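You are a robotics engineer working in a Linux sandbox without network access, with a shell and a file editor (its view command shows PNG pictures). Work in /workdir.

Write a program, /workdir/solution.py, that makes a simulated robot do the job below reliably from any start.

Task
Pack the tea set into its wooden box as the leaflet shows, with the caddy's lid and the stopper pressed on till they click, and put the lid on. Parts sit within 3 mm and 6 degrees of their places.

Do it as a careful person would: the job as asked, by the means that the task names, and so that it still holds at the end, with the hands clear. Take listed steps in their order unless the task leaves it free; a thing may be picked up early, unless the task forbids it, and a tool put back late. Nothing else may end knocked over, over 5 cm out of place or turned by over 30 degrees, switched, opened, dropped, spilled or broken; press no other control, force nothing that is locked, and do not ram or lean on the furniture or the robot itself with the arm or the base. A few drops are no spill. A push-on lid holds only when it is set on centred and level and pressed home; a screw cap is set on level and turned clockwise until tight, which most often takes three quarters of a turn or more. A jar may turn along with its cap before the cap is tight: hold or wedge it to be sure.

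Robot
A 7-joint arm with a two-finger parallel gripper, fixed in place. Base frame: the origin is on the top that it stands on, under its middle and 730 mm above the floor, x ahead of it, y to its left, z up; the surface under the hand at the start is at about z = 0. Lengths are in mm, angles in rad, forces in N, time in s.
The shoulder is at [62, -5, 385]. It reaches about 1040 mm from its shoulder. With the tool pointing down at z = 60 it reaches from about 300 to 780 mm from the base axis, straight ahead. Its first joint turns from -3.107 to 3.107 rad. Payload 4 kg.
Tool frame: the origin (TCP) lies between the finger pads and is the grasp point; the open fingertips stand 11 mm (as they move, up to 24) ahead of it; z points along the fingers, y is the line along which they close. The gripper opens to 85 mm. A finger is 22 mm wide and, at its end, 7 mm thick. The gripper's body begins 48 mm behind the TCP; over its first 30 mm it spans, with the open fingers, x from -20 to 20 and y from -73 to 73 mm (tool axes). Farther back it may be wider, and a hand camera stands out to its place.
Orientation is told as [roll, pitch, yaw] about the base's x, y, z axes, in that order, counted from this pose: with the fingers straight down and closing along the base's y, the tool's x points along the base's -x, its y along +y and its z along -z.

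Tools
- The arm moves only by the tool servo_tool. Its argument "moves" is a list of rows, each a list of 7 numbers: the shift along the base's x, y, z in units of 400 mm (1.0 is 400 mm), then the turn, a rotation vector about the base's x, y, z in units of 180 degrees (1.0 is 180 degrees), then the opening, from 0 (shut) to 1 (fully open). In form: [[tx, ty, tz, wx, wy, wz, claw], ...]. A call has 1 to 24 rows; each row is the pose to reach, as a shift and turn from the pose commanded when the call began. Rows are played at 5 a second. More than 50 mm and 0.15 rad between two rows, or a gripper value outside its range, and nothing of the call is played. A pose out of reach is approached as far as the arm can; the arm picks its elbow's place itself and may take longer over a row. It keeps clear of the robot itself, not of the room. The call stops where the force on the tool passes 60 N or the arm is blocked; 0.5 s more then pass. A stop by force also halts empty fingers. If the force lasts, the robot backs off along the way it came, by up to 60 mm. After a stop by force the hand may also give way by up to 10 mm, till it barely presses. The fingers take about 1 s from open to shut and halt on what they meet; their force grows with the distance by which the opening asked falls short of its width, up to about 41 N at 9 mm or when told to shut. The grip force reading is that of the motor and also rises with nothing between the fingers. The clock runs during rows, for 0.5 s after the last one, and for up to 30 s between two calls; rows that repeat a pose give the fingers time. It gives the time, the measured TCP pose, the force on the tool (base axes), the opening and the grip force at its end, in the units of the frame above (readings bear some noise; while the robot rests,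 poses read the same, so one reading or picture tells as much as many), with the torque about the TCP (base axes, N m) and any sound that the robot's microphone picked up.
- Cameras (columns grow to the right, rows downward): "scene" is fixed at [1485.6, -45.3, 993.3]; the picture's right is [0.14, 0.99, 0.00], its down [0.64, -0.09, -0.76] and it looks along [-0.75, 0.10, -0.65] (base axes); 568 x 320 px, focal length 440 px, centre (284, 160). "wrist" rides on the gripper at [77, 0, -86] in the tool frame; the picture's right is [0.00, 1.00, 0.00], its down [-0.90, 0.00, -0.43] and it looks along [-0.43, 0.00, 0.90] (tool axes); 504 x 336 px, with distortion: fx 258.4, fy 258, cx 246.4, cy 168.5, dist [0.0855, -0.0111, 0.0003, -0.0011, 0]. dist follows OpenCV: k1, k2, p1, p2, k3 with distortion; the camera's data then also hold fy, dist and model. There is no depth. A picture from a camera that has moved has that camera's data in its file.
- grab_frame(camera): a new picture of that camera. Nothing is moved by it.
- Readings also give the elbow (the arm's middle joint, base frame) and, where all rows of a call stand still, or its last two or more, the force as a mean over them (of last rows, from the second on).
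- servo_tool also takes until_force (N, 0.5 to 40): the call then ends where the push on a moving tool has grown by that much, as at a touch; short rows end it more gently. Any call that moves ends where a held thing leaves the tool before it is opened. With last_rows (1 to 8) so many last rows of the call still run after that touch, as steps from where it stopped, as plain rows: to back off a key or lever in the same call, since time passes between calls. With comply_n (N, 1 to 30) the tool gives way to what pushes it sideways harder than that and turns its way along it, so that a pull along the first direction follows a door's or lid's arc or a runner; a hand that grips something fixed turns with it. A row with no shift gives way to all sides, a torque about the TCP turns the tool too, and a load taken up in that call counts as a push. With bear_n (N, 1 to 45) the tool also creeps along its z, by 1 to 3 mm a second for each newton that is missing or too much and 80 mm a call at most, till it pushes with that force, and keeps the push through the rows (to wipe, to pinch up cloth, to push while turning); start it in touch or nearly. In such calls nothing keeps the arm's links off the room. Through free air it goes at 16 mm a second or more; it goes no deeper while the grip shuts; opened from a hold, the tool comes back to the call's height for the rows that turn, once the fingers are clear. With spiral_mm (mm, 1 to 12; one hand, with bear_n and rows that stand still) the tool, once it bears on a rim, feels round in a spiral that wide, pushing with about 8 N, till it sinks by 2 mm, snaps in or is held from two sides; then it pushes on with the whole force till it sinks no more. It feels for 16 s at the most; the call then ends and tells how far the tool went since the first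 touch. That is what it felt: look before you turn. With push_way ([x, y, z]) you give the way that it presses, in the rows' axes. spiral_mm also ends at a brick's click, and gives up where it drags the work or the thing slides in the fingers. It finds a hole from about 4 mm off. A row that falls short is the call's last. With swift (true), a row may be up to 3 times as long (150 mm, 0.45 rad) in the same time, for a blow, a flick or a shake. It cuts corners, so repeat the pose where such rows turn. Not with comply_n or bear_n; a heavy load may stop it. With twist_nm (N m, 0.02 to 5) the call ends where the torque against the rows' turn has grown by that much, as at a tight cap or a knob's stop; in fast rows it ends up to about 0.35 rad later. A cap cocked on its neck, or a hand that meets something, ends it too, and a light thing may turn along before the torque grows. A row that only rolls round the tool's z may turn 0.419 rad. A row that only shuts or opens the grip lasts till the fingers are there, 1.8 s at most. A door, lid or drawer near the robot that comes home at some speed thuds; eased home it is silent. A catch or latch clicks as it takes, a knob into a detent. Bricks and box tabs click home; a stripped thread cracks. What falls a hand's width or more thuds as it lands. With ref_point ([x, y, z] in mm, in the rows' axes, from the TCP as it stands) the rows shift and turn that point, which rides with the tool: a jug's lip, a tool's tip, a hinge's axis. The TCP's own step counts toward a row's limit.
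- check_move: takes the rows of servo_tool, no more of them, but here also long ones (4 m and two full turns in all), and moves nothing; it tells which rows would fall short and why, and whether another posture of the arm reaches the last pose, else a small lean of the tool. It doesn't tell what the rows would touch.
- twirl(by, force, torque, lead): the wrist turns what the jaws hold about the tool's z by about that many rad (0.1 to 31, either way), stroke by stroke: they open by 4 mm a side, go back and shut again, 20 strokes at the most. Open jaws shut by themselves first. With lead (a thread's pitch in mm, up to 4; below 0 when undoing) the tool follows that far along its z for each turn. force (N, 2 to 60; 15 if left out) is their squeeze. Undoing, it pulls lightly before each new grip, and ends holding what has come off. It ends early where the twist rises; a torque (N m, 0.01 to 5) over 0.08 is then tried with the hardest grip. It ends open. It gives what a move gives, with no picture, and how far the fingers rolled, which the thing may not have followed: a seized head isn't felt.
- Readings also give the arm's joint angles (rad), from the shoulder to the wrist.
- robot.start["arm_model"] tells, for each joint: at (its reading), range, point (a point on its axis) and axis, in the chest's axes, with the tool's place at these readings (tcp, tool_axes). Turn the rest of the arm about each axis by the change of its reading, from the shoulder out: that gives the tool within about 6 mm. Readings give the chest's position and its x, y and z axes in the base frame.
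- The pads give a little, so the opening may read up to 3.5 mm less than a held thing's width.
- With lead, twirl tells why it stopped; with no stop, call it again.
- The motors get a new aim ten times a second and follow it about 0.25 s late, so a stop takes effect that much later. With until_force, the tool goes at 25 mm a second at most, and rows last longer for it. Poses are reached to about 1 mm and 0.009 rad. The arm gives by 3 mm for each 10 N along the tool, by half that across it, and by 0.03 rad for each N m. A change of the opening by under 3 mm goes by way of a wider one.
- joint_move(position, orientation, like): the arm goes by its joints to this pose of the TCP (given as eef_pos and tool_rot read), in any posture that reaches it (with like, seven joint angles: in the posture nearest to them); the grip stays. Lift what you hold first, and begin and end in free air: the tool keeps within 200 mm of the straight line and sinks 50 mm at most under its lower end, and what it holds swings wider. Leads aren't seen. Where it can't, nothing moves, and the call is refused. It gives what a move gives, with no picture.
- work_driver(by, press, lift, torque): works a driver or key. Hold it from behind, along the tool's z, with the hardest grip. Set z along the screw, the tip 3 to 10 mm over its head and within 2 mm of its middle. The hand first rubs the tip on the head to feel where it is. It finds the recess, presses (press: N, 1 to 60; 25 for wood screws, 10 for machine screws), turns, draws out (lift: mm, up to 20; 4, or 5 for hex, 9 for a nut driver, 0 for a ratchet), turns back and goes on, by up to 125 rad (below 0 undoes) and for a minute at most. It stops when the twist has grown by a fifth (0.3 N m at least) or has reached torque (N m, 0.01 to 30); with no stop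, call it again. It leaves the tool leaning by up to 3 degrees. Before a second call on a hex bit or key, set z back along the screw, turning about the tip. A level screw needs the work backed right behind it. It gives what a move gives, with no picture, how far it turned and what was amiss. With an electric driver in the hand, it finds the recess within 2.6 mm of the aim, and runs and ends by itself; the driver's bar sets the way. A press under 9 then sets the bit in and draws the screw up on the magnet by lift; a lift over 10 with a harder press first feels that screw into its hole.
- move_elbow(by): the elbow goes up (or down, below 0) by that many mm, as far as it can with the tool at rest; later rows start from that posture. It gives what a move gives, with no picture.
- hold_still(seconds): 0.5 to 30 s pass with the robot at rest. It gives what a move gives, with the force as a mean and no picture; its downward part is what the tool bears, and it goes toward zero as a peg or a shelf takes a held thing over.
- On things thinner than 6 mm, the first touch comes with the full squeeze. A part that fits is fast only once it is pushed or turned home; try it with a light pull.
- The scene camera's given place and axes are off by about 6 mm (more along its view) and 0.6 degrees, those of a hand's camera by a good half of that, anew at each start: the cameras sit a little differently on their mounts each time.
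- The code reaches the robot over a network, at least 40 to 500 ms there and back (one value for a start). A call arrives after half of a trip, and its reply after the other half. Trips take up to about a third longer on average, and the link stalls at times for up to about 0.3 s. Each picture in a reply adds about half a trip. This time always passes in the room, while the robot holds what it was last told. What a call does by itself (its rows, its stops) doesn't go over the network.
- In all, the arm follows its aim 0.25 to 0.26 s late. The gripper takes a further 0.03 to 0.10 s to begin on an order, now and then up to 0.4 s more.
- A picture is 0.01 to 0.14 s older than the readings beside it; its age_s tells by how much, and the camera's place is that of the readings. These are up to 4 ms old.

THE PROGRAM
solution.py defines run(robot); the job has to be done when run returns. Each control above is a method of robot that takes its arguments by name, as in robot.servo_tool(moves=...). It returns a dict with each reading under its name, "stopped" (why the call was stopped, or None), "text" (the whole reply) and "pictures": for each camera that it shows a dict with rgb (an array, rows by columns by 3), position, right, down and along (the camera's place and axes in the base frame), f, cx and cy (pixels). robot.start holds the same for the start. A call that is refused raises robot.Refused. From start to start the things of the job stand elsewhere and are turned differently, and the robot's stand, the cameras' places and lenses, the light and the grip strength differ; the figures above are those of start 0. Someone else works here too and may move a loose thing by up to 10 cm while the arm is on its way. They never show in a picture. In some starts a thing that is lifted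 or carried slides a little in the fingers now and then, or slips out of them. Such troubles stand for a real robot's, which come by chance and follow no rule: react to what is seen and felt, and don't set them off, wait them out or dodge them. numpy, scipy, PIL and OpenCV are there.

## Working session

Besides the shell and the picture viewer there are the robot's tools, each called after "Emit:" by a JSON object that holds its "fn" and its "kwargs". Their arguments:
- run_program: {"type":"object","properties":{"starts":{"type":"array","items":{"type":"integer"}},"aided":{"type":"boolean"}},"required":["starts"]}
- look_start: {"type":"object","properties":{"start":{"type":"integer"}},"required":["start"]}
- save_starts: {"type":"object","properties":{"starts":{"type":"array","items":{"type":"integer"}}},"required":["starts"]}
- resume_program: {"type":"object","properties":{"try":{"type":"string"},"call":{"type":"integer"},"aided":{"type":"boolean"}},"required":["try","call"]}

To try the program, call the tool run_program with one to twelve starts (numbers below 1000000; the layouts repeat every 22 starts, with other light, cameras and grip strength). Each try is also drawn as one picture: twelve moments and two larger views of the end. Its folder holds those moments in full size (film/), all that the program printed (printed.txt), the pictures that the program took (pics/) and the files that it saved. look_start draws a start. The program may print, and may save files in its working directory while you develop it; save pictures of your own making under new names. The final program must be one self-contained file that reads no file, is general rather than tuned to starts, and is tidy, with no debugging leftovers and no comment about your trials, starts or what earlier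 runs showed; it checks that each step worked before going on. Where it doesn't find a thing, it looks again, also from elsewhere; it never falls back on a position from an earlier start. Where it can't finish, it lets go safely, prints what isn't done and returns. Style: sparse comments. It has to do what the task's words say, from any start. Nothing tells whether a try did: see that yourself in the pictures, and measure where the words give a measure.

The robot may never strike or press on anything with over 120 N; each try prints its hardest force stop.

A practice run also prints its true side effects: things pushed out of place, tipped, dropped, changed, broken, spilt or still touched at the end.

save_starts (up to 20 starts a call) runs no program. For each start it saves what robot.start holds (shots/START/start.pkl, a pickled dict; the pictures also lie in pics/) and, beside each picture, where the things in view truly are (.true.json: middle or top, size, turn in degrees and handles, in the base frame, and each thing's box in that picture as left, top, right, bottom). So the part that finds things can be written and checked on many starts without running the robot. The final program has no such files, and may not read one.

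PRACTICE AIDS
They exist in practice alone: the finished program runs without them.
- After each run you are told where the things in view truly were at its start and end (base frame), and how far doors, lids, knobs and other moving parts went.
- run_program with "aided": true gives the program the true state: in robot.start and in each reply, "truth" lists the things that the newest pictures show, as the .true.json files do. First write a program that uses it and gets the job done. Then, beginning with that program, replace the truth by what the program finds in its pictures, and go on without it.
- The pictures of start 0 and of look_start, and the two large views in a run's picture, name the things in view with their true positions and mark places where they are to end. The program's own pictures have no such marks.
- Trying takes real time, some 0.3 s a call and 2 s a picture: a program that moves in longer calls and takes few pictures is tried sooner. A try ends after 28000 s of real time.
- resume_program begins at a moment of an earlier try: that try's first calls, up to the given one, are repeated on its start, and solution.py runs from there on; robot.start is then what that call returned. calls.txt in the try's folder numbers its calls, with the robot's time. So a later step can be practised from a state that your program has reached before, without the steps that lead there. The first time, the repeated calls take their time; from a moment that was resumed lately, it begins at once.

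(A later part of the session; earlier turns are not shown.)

View /workdir/tmp/m.png

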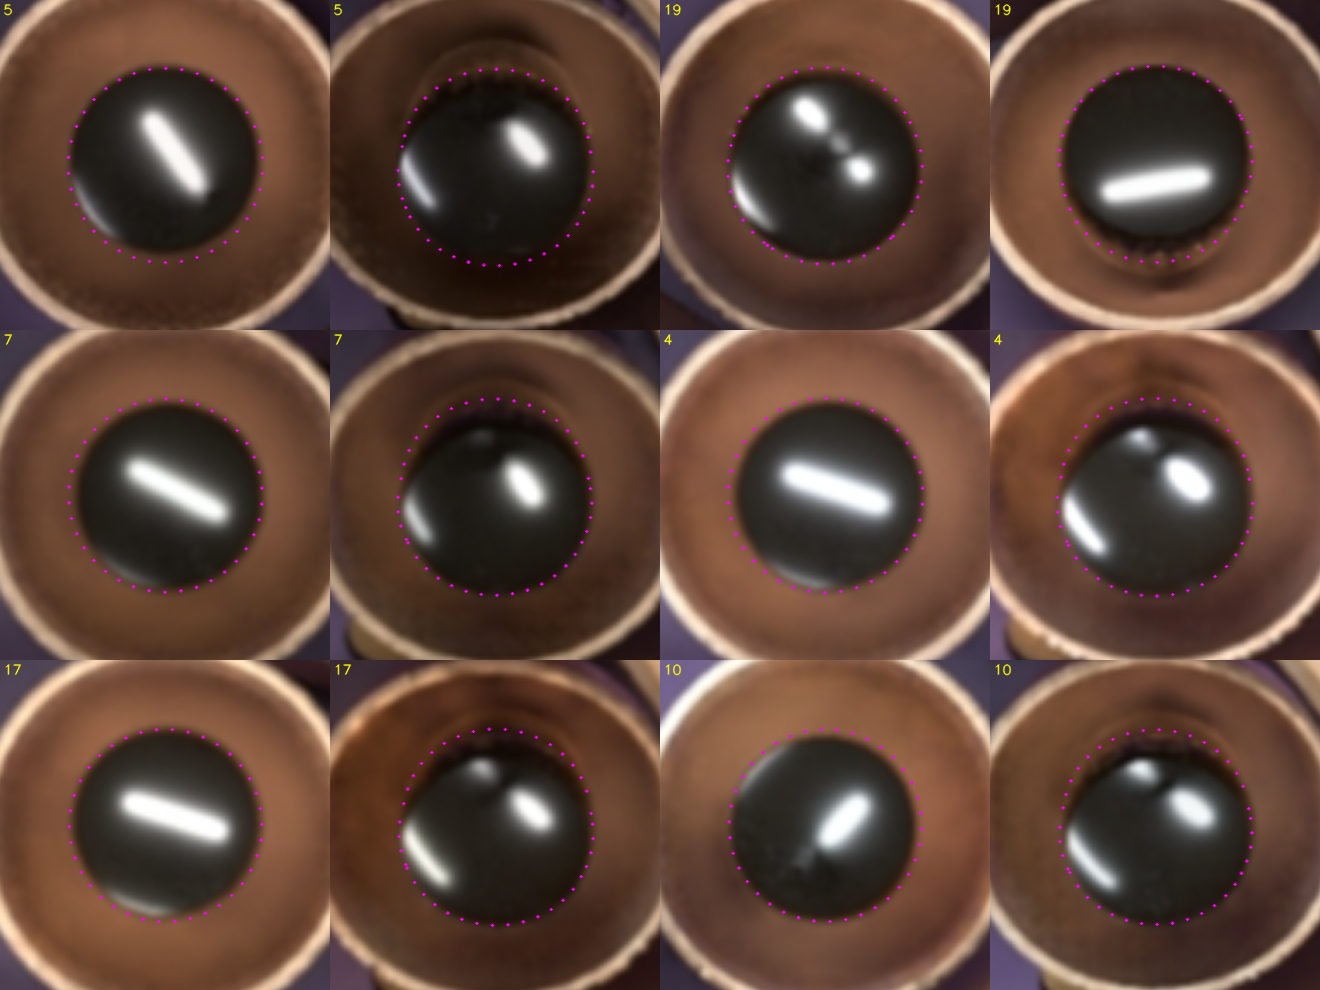

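```bash
cd /workdir && wc -l src/*.py && cat build.sh && cat src/a_base.py src/b_shapes.py
```

```text
  118 src/a_base.py
  194 src/b_shapes.py
  230 src/c_view.py
  135 src/d_find.py
  209 src/e_arm.py
  246 src/f_plan.py
  224 src/g_look.py
  321 src/h_pack.py
   55 src/z_dev.py
 1732 total
cd /workdir; cat src/[a-y]_*.py > solution.py; if [ "$1" = dev ]; then cat src/z_dev.py >> solution.py; fi; python3 -c "import ast;ast.parse(open('solution.py').read())"
"""Packs the travelling tea set into its box, step by step as its leaflet shows.

All things are found by fitting their known outlines to the hand camera's pictures.
Poses are 4 x 4 matrices in the base frame; a part's origin is the middle of its foot.
"""
import copy
from collections import namedtuple

import cv2
import numpy as np
from scipy.spatial.transform import Rotation

PI = np.pi
UP = np.array([0.0, 0.0, 1.0])
RED_TRAY_FLOOR, SCOOP_RESTS = 4.0, 8.0


class Trouble(Exception):
    """A step did not work out this time."""


# ---------------------------------------------------------------- geometry

def shift(x=0.0, y=0.0, z=0.0):
    pose = np.eye(4)
    pose[:3, 3] = x, y, z
    return pose


def turn(x=0.0, y=0.0, z=0.0):
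    pose = np.eye(4)
    pose[:3, :3] = cv2.Rodrigues(np.array([x, y, z], float))[0]
    return pose


def inverse(pose):
    return np.linalg.inv(pose)


def apply(pose, points):
    return points @ pose[:3, :3].T + pose[:3, 3]


def rotvec(matrix):
    return Rotation.from_matrix(matrix[:3, :3]).as_rotvec()


def norm(vectors):
    return np.linalg.norm(vectors, axis=-1)


def unit(vectors):
    return vectors / (norm(vectors)[..., None] + 1e-12)


def wrap(angle):
    return (angle + PI) % (2 * PI) - PI


def yaw_of(pose):
    return np.arctan2(-pose[0, 1], pose[1, 1])


def lean_of(pose):
    return np.arccos(np.clip(pose[2, 2], -1, 1))


def raised(pose, height):
    return shift(z=height) @ pose


def nudged(pose, step):
    """The pose shifted by step[:3] and turned about its own origin by step[3:]."""
    result = turn(*step[3:6]) @ pose
    result[:3, 3] = pose[:3, 3] + step[:3]
    return result


def step_between(start, end):
    return np.r_[end[:3, 3] - start[:3, 3], rotvec(end[:3, :3] @ start[:3, :3].T)]


def segment(a, b, spacing=12.0):
    """Points along an edge, each as position and direction."""
    a, b = np.array(a, float), np.array(b, float)
    count = max(2, int(norm(b - a) / spacing))
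    along = (np.arange(count)[:, None] + 0.5) / count
    return np.c_[a + along * (b - a), np.tile(unit(b - a), (count, 1))]


def circle(radius, z, x=0.0, y=0.0, count=32):
    angle = np.arange(count) * 2 * PI / count
    cos, sin, zero = np.cos(angle), np.sin(angle), np.zeros(count)
    return np.c_[x + radius * cos, y + radius * sin, z + zero, -sin, cos, zero]


def rectangle(a, b, z, spacing=12.0):
    corners = [(-a, -b, z), (a, -b, z), (a, b, z), (-a, b, z)]
    return np.vstack([segment(corners[i - 1], corners[i], spacing) for i in range(4)])


def faces(edges, eye):
    """Which points of an anticlockwise level outline have their outer side toward the eye."""
    return (eye[0] - edges[:, 0]) * edges[:, 4] - (eye[1] - edges[:, 1]) * edges[:, 3] > 0


def block_distance(points, low, high):
    low, high = np.array(low, float), np.array(high, float)
    beyond = np.abs(points - (low + high) / 2) - (high - low) / 2
    return norm(np.maximum(beyond, 0)) + np.minimum(beyond.max(-1), 0)


def block_points(low, high, spacing):
    axes = [np.linspace(a, b, max(2, int(np.ceil((b - a) / spacing)) + 1)) for a, b in zip(low, high)]
    points = np.stack(np.meshgrid(*axes), -1).reshape(-1, 3)
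    return points[block_distance(points, low, high) > -1e-6]


# ---------------------------------------------------------------- the things

class Round:
    """A turned part. Its outline is given as (radius, height) from the foot up."""
    spins = True

    def __init__(self, name, outline, rings=(), hollow=None):
        self.name = name
        self.outline = np.array(outline, float)
        self.rings = rings
        self.hollow = hollow
        self.radius, self.height = self.outline.max(0)
        closed = np.vstack([(0, 0), self.outline, (0, self.height)])
        self.run = unit(np.diff(closed, axis=0))
        self.normal = np.c_[self.run[:, 1], -self.run[:, 0]]
        self.circles = [circle(r, z, count=int(np.clip(1.5 * r, 20, 48))) for r, z in self.outline]
        heights = np.linspace(0, self.height, int(self.height / 8) + 2)
        self.points = np.vstack([circle(self.radius_at(z), z, count=16)[:, :3] for z in heights])
        tipped = [turn(y=angle) @ shift(z=-self.height / 2) for angle in np.radians(np.arange(76, 105))]
        depths = [-apply(pose, np.vstack(self.circles)[:, :3])[:, 2].min() for pose in tipped]
        self.lying = raised(tipped[np.argmin(depths)], min(depths))

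    def radius_at(self, z):
        return np.interp(z, self.outline[:, 1], self.outline[:, 0], left=0, right=0)

    def hides(self, points, eye):
        steps = np.arange(1.5, self.height + 2 * self.radius, 2.0)
        ray = points[:, None] + steps[None, :, None] * unit(eye - points)[:, None]
        return (norm(ray[..., :2]) < self.radius_at(ray[..., 2]) - 0.3).any(1)

    def edges(self, eye):
        found = []
        for i, (ring, (radius, z)) in enumerate(zip(self.circles, self.outline)):
            sight = np.c_[ring[:, :2] @ eye[:2] / radius - radius, np.full(len(ring), eye[2] - z)]
            found.append(ring[(sight @ self.normal[i] > 0) != (sight @ self.normal[i + 1] > 0)])
        away, bearing = norm(eye[:2]) + 1e-6, np.arctan2(eye[1], eye[0])
        for i, (low, high) in enumerate(zip(self.outline, self.outline[1:]), 1):
            (out, up), (dr, dz) = self.normal[i], self.run[i]
            cos = (out * low[0] - up * (eye[2] - low[1])) / (out * away + 1e-9)
            if abs(cos) < 1:
                count = max(1, int(norm(high - low) * away / norm(eye) / 3))
                r, z = (low + (np.arange(count)[:, None] + 0.5) / count * (high - low)).T
                for angle in bearing + np.arccos(cos) * np.array([-1, 1]):
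                    c, s = np.cos(angle), np.sin(angle)
                    found.append(np.c_[r * c, r * s, z, np.tile((dr * c, dr * s, dz), (count, 1))])
        found += [circle(r, z, count=int(np.clip(1.5 * r, 16, 48))) for r, z in self.rings]
        found = np.vstack(found)
        return found[~self.hides(found[:, :3], eye)]

    def distance(self, points):
        r, z = norm(points[..., :2]), points[..., 2]
        level = np.clip(z, 0, self.height)
        side, end = r - self.radius_at(level), np.abs(z - level)
        if self.hollow is not None:
            inner = np.interp(level, *np.array(self.hollow).T[::-1], left=-50)
            side = np.maximum(side, inner - r)
        return np.where(end > 0, np.hypot(np.maximum(side, 0), end), side)


class Joinery:
    """A thing made of blocks, each given by two opposite corners."""
    spins = False
    blocks = ()

    def __init__(self):
        self.points = np.vstack([block_points(low, high, 20) for low, high in self.blocks])
        self.radius = norm(self.points[:, :2]).max()
        self.height = self.points[:, 2].max()

    def distance(self, points):
        return np.min([block_distance(points, low, high) for low, high in self.blocks], axis=0)


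class Box(Joinery):
    """The name plate is on the -y side."""
    name = "box"
    RIM, LEDGE, LINING, FLOOR = 134.0, 100.0, 16.0, 8.0
    WELLS = {"bowl": (-51, 0, 22.8), "napkin tube": (21, 44, 15.9),
             "gourd": (74, 38, 20.3), "whisk tube": (74, -38, 21.9)}
    blocks = [((-120, -85, 0), (120, 85, LINING)),
              ((-120, -85, 0), (-112, 85, RIM)), ((112, -85, 0), (120, 85, RIM)),
              ((-120, -85, 0), (120, -77, RIM)), ((-120, 77, 0), (120, 85, RIM)),
              ((-112, -77, 90), (-107, 77, LEDGE)), ((107, -77, 90), (112, 77, LEDGE))]

    def hides(self, points, eye):
        rise = (self.RIM - points[:, 2]) / (eye[2] - points[:, 2])
        crossing = points + rise[:, None] * (eye - points)
        inside = (np.abs(points[:, :2]) < (113, 78)).all(1) & (rise > 0)
        return inside & (np.abs(crossing[:, :2]) > (108, 74)).any(1)

    def edges(self, eye):
        found = [rectangle(119.8, 84.7, self.RIM), rectangle(112, 77, self.RIM)]
        for x, y, radius in self.WELLS.values():
            mouth, foot = (circle(radius, z, x, y, 20) for z in (self.LINING - 0.8, self.FLOOR + 1))
            found += [mouth[faces(mouth, eye)], foot[~faces(foot, eye)]]
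        found = np.vstack(found)
        return found[~self.hides(found[:, :3], eye)]


class InnerTray(Joinery):
    """The ring for the incense case is on the -y side, the rests for the scoop on the +y side."""
    name = "inner tray"
    RING, RESTS, FLOOR, NOTCH = -39.0, 38.0, 4.0, 11.0
    blocks = [((-111, -76, 0), (111, 76, FLOOR)), ((-111, -6, 0), (111, 6, 25)),
              ((-111, -76, 0), (-107, 76, 25)), ((107, -76, 0), (111, 76, 25)),
              ((-111, -76, 0), (111, -72, 25)), ((-111, 72, 0), (111, 76, 25)),
              ((-49, 27, 0), (-41, 49, 15)), ((41, 27, 0), (49, 49, 15))]

    def edges(self, eye):
        outer, inner = rectangle(110.6, 75.6, 25), rectangle(106.8, 71.8, 25)
        bar = np.vstack([segment((-100, -5.6, 24.7), (100, -5.6, 24.7)),
                         segment((100, 5.6, 24.7), (-100, 5.6, 24.7))])
        rings = [circle(radius, 6.0, y=self.RING, count=24) for radius in (20.9, 24.1)]
        return np.vstack([outer, inner, bar] + rings)


class BoxLid(Joinery):
    name = "box lid"
    PLUG, TOP = 6.0, 13.0
    blocks = [((-120, -85, PLUG), (120, 85, TOP)), ((-111, -76, 0), (111, 76, PLUG)),
              ((-12, -12, TOP), (12, 12, 33))]
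    knob = Round("knob", [(13.8, 0), (13.8, 16), (11, 20)])

    def edges(self, eye):
        top, under = rectangle(119.3, 84.3, self.TOP), rectangle(119.3, 84.3, self.PLUG + 1.2)
        knob = self.knob.edges(eye - self.TOP * UP) + (0, 0, self.TOP, 0, 0, 0)
        return np.vstack([top[~faces(top, eye)], under[faces(under, eye)], knob])


class Scoop(Joinery):
    """The upturned tip is at +x."""
    name = "scoop"
    blocks = [((-81, -4, 0), (62, 4, 3)), ((62, -5, 0), (82, 5, 9))]

    def edges(self, eye):
        found = [segment((-81, -4, 2), (-81, 4, 2), 2), segment((82, -5, 7.5), (82, 5, 7.5), 2)]
        found += [segment((x, -3.5, 3), (x, 3.5, 3), 2) for x in (-10.5, -7.5)]
        for side in (-1, 1):
            z = 0.5 if side * eye[1] > 4 else 2.7
            found += [segment((-80, 4 * side, z), (60, 4 * side, z), 6),
                      segment((63, 5 * side, z), (81, 5 * side, z + 5.5), 5)]
        return np.vstack(found)


class Leaflet(Joinery):
    """A card on an easel; it faces -y."""
    name = "leaflet"
    blocks = [((-212, -97 + 25 * i, 0), (212, 97, 44.5 * (i + 1))) for i in range(6)]

    def edges(self, eye):
        corners = [(-210, -97, 6), (210, -97, 6), (210, 57, 263), (-210, 57, 263)]
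        return np.vstack([segment(corners[i - 1], corners[i], 20) for i in range(4)])


class RedTray(Joinery):
    """Only its rim counts as a block."""

    def __init__(self, name, a, b):
        self.name, self.half = name, (a, b)
        self.blocks = [((-a, -b, 0), (6 - a, b, 14)), ((a - 6, -b, 0), (a, b, 14)),
                       ((-a, -b, 0), (a, 6 - b, 14)), ((-a, b - 6, 0), (a, b, 14))]
        super().__init__()

    def edges(self, eye):
        a, b = self.half
        top, foot = rectangle(a - 0.3, b - 0.3, 12.3, 15), rectangle(a - 6.5, b - 6.5, RED_TRAY_FLOOR, 30)
        return np.vstack([top, foot[~faces(foot, eye)]])


class Stand(Joinery):
    """The robot's own plate, column and pole."""
    name = "stand"
    blocks = [((-115, -125, 62), (112, 232, 102)), ((-110, -110, 0), (110, 110, 62)),
              ((5, -55, 0), (115, 55, 440)), ((-105, 145, 0), (-35, 215, 900))]


BOX, TRAY, LID, SCOOP, LEAFLET, STAND = Box(), InnerTray(), BoxLid(), Scoop(), Leaflet(), Stand()
UTENSIL_TRAY, LID_TRAY = RedTray("utensil tray", 140, 170), RedTray("lid tray", 140, 190)
BOWL = Round("bowl", [(22, 0), (22, 8), (33, 11), (42.4, 20.4), (48.3, 32.2), (50.4, 46), (50.9, 62.5)],
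             rings=[(47.3, 62.6), (50.9, 62.6)], hollow=[(20, 11), (32, 15), (40, 23), (45, 34), (47, 46), (47.3, 62)])
CADDY = Round("caddy", [(19, 0), (24.2, 4.8), (25.8, 14), (25.9, 30), (23.1, 30.1), (23, 41.8)], rings=[(21, 41.9)])
CADDY_LID = Round("caddy lid", [(25.9, 0), (25.7, 12.7), (24.4, 17.1), (18, 19.3), (6, 20.3)])
NAPKIN = Round("napkin tube", [(14.8, 0), (15, 45.5), (12, 45.6), (12, 50), (5, 52)],
               rings=[(15.2, 20.1), (15.2, 31.8)])
GOURD = Round("gourd", [(19.2, 0), (19.5, 8), (21.8, 14), (22.5, 20), (20.9, 27), (16.5, 34), (11.1, 38.8),
                        (15.3, 43.8), (16, 49), (14.6, 54), (10.5, 59), (10.5, 63.2)],
              rings=[(6.3, 63.3), (10.5, 63.3)])
STOPPER = Round("stopper", [(5.4, 0), (5.5, 6.9), (9.4, 7), (9.4, 21.6), (6.6, 24.7)], rings=[(9.5, 21.5), (9.6, 12.2), (9.6, 14.2)])
TUBE = Round("whisk tube", [(20.7, 0), (20.9, 57.8)], rings=[(17.9, 57.9)], hollow=[(18, 3), (18, 58)])
WHISK = Round("whisk", [(12, 0), (16, 4.6), (16.6, 12), (15.2, 24), (11.1, 38), (9.3, 47), (9, 85.2)],
              rings=[(9, 85.3)])
INCENSE = Round("incense case", [(18.7, 0), (19.9, 2), (20, 12.7), (17.4, 15.8), (8, 17)], rings=[(20.1, 12.5)])
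```

```bash
cd /workdir && cat src/c_view.py
```

```text
# ---------------------------------------------------------------- the hand

MOUNT = shift(76.8, 0, -86.5) @ turn(y=np.radians(-25.5)) @ turn(z=PI / 2)
FULL_OPENING = 85.0


def tip_ahead(width):
    """How far the fingertips stand ahead of the TCP; they swing on 57.5 mm links."""
    return np.sqrt(57.5 ** 2 - (width / 2 - 5.7) ** 2) - 33.0


def finger_parts(width):
    """One finger as convex pieces, each a cloud of points in the tool frame."""
    pad, tip = width / 2, tip_ahead(width)
    swing = np.arcsin(37 / 57.5) - np.arcsin((pad - 5.7) / 57.5) - 0.119
    knuckle = (30.6 + 31.7 * np.cos(swing), -83.5 + 31.7 * np.sin(swing))
    inner, outer = (pad + 7.5, tip - 44.5), (pad + 25.5, tip - 51)

    def link(a, b, half_width, radius):
        rod = np.array([(0, *a), (0, *b)])
        rod = rod[0] + np.linspace(0, 1, 5)[:, None] * (rod[1] - rod[0])
        ring = circle(radius, 0, count=6)[:, [2, 0, 1]]
        return np.vstack([(rod[:, None] + ring + (x, 0, 0)).reshape(-1, 3) for x in (-half_width, half_width)])

    return [block_points((-11, pad, tip - 37.5), (11, pad + 7, tip), 7.5),
            link((pad + 7.5, tip - 21), inner, 7.5, 6), link((pad + 8, tip - 33), outer, 7.5, 6),
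            link(outer, knuckle, 13.5, 6), link(inner, (13.2, -77.5), 19.5, 6)]


def hand_points(width):
    finger = np.vstack(finger_parts(width))
    body = [block_points((-20, -43, -95), (20, 43, -62), 20), block_points((55, -15, -115), (93, 15, -81), 20),
            block_points((-55, -18, -128), (-20, 18, -83), 18), block_points((30, -48, -175), (78, 48, -135), 25)]
    body += [circle(42, z, count=12)[:, :3] for z in (-110, -140, -170, -200)]
    body += [circle(55, z, count=10)[:, :3] for z in (-240, -280, -320, -360)]
    return np.vstack([finger, finger * (1, -1, 1)] + body)


# ---------------------------------------------------------------- pictures

class View:
    """A picture with its camera. `error` is how the camera sits off its given place."""

    def __init__(self, picture, width=None, error=np.eye(4)):
        self.image = cv2.GaussianBlur(picture["rgb"].astype(np.float32), (0, 0), 0.6)
        self.roots = np.sqrt(self.image + 10)
        red, green, blue = cv2.split(np.log(self.image + 12))
        self.hues = cv2.merge([red - green, blue - green, (red + green + blue) / 3])
        self.size = np.array(self.image.shape[1::-1])
        self.focal = np.array([picture["f"], picture.get("fy", picture["f"])])
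        self.centre = np.array([picture["cx"], picture["cy"]])
        self.dist = np.array(picture.get("dist", np.zeros(5)), float)
        self.given = shift(*picture["position"])
        axes = np.column_stack([picture["right"], picture["down"], picture["along"]])
        self.given[:3, :3] = Rotation.from_matrix(axes).as_matrix()
        self.tool = self.given @ inverse(MOUNT)
        self.width = width
        self.correct(error)

    def correct(self, error):
        self.pose = self.given @ error
        self.eye = self.pose[:3, 3]
        self.clear = np.zeros(self.image.shape[:2], np.uint8)
        self.clear[4:-4, 4:-4] = 1
        if self.width is not None:
            for piece in finger_parts(self.width):
                for side in (-1, 1):
                    self.cover(apply(self.tool, piece * (1, side, 1)))

    def cover(self, points):
        """Marks what a convex thing hides."""
        local = (points - self.eye) @ self.pose[:3, :3]
        local[:, 2] = np.maximum(local[:, 2], 10)
        hull = cv2.convexHull(np.round(self.pixels(local)).astype(np.int32))
        cv2.fillConvexPoly(self.clear, hull, 0)
        cv2.polylines(self.clear, [hull], True, 0, 7)

    def without(self, clouds):
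        """The same picture with these things masked."""
        view = copy.copy(self)
        view.clear = self.clear.copy()
        for points in clouds:
            view.cover(points)
        return view

    def pixels(self, local):
        depth = np.maximum(local[..., 2], 1e-3)
        x, y = np.clip(local[..., 0] / depth, -1.8, 1.8), np.clip(local[..., 1] / depth, -1.8, 1.8)
        k1, k2, p1, p2, k3 = self.dist
        r2 = x * x + y * y
        gain = 1 + r2 * (k1 + r2 * (k2 + r2 * k3))
        return self.centre + self.focal * np.stack([x * gain + 2 * p1 * x * y + p2 * (r2 + 2 * x * x),
                                                    y * gain + 2 * p2 * x * y + p1 * (r2 + 2 * y * y)], -1)

    def project(self, points):
        return self.pixels((points - self.eye) @ self.pose[:3, :3])

    @staticmethod
    def sample(pixels, image):
        return cv2.remap(image, pixels.astype(np.float32), None, cv2.INTER_LINEAR)

    def shows(self, pixels):
        column, row = np.moveaxis(np.clip(np.round(pixels), 0, self.size - 1).astype(int), -1, 0)
        return self.clear[row, column] > 0

    def share(self, shape, pose):
        """How much of the shape is in view."""
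        return self.shows(self.project(apply(pose, shape.points))).mean()

    def outline(self, shape, pose):
        """The shape's edge points in view, with their pixels and the edges' normals there."""
        edges = shape.edges(apply(inverse(pose), self.eye))
        points = apply(pose, edges[:, :3])
        pixels = self.project(points)
        along = unit(self.project(points + 0.2 * edges[:, 3:] @ pose[:3, :3].T) - pixels)
        seen = self.shows(pixels)
        return points[seen], pixels[seen], along[seen, ::-1] * (1, -1)

    def nearest_edges(self, pixels, normals, reach):
        """For each pixel, how far along its normal the picture's edge lies, and how strong it is."""
        steps = np.arange(-reach - 1, reach + 1.01, 0.5)
        line = pixels[:, None] + steps[None, :, None] * normals[:, None]
        sideways = (normals[:, ::-1] * (1, -1))[:, None]
        colour = sum(self.sample(line + k * sideways, self.roots) for k in (-1, 0, 1)) / 3
        slope, steps = norm(colour[:, 2:] - colour[:, :-2]), steps[1:-1]
        peak = (slope[:, 1:-1] >= slope[:, :-2]) & (slope[:, 1:-1] > slope[:, 2:])
        rows = np.arange(len(pixels))
        best = np.argmax(peak * slope[:, 1:-1] * np.exp(-0.7 * (steps[1:-1] / reach) ** 2), 1) + 1
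        before, top, after = slope[rows, best - 1], slope[rows, best], slope[rows, best + 1]
        between = 0.25 * (before - after) / np.minimum(before - 2 * top + after, -1e-6)
        return steps[best] + np.clip(between, -0.5, 0.5), top * peak[rows, best - 1]


def edge_evidence(view, shape, pose, reach):
    """Offsets of the picture's edges from the shape's, their weights, and how motion changes them."""
    points, pixels, normals = view.outline(shape, pose)
    if not len(points):
        return points, np.zeros(0), np.zeros(0), np.zeros((0, 3))
    offsets, strength = view.nearest_edges(pixels, normals, reach)
    gradient = np.stack([((view.project(points + 0.1 * axis) - pixels) * normals).sum(1) * 10
                         for axis in np.eye(3)], 1)
    return points, offsets, np.clip((strength - 0.1) / 0.5, 0, 1), gradient


def robust_solve(jacobian, offsets, weights, scale, slack, moved):
    """Least squares that discounts outliers and keeps moved + step within about slack."""
    step = np.zeros(len(slack))
    for _ in range(5):
        w = weights / (1 + ((offsets - jacobian @ step) / scale) ** 2) / 1.5
        step = np.linalg.solve((jacobian.T * w) @ jacobian + np.diag(slack ** -2.0),
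                               (jacobian.T * w) @ offsets - moved / slack ** 2)
    return step


def fit(views, shape, pose, slack, axes=None, reaches=(5, 3.5, 2.5, 1.5, 1.5)):
    """Refines a pose. Slack is its uncertainty along and about the given axes (else level ones at its foot).

    Also gives the share of the outline that the pictures bear out.
    """
    axes = shift(*pose[:3, 3]) if axes is None else axes
    slack, moved, start = np.array(slack, float), np.zeros(6), inverse(axes) @ pose
    for reach in reaches:
        evidence = [edge_evidence(view, shape, pose, reach) for view in views]
        points, offsets, weights, gradient = (np.concatenate(column) for column in zip(*evidence))
        if len(points) < 8:
            return pose, 0.0
        gradient, lever = gradient @ axes[:3, :3], apply(inverse(axes), points) - moved[:3]
        jacobian = np.c_[gradient, np.cross(lever, gradient)]
        step = robust_solve(jacobian, offsets, weights, 0.3 * reach, slack, moved)
        moved = moved + step
        pose = axes @ nudged(np.eye(4), moved) @ start
    return pose, float(np.mean(np.sqrt(weights) * (np.abs(offsets - jacobian @ step) < 1)))


def edge_scores(view, shape, poses):
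    """For many poses of like aspect: how much of the outline lies on edges, and how much is in view."""
    edges = shape.edges(apply(inverse(poses[0]), view.eye))
    edges = edges[::len(edges) // 120 + 1]
    turned = poses[:, :3, :3].transpose(0, 2, 1)
    points = edges[:, :3] @ turned + poses[:, None, :3, 3]
    pixels = view.project(points)
    along = 1.5 * unit(view.project(points + 0.2 * edges[:, 3:] @ turned) - pixels)
    across, lengthwise = (norm(view.sample(pixels + way, view.roots) - view.sample(pixels - way, view.roots))
                          for way in (along[..., ::-1] * (1, -1), along))
    seen = view.shows(pixels)
    return (np.tanh(np.maximum(across - lengthwise, 0)) * seen).sum(1), seen.sum(1)


def seek(views, shape, pose, spans, slack, axes=None, spacing=1.5):
    """Like fit, but first tries all over a range of poses; spans are its half widths."""
    axes = shift(*pose[:3, 3]) if axes is None else axes
    lever = norm(apply(inverse(axes) @ pose, shape.points)).mean()
    sizes = spacing / np.array([1, 1, 1, lever, lever, lever])
    counts = np.round(np.array(spans) / sizes)
    cells = np.stack(np.meshgrid(*[np.arange(-n, n + 1) for n in counts]), -1).reshape(-1, 6)
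    cells = cells[np.argsort(norm(cells))]
    motions = np.tile(np.eye(4), (len(cells), 1, 1))
    motions[:, :3, :3] = Rotation.from_rotvec(cells[:, 3:] * sizes[3:]).as_matrix()
    motions[:, :3, 3] = cells[:, :3] * sizes[:3]
    poses = axes @ motions @ inverse(axes) @ pose
    met, seen = np.sum([edge_scores(view, shape, poses) for view in views], 0)
    scores = met / (seen + 0.2 * seen.max() + 1)
    found = [fit(views, shape, pose, slack, axes)]
    for _ in range(4):
        best = np.argmax(scores)
        other, support = fit(views, shape, poses[best], slack, axes @ motions[best])
        found.append((other, support - 0.05))
        scores[norm(cells - cells[best]) < 2.5] = -1
    return max(found, key=lambda result: result[1])


def calibrate(views, box):
    """Finds the box's pose together with the error of the camera's mount."""
    slack = np.array([20, 20, 0.2, 1e-4, 1e-4, 0.2, 4, 4, 4, 0.01, 0.01, 0.01])
    error, moved = inverse(views[0].given) @ views[0].pose, np.zeros(12)
    for reach in (9, 7, 5, 3.5, 2.5, 1.5, 1.5, 1.5):
        rows = []
        for view in views:
            points, offsets, weights, gradient = edge_evidence(view, BOX, box, reach)
            axes = view.pose[:3, :3]
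            rows.append(np.c_[offsets, weights, gradient, np.cross(points - box[:3, 3], gradient),
                              -gradient @ axes, -np.cross(points - view.eye, gradient) @ axes])
        rows = np.vstack(rows)
        step = robust_solve(rows[:, 2:], rows[:, 0], rows[:, 1], 0.3 * reach, slack, moved)
        box, error, moved = nudged(box, step), error @ nudged(np.eye(4), step[6:]), moved + step
        for view in views:
            view.correct(error)
    return box, error, float(np.mean((rows[:, 1] > 0) & (np.abs(rows[:, 0]) < 1)))
```

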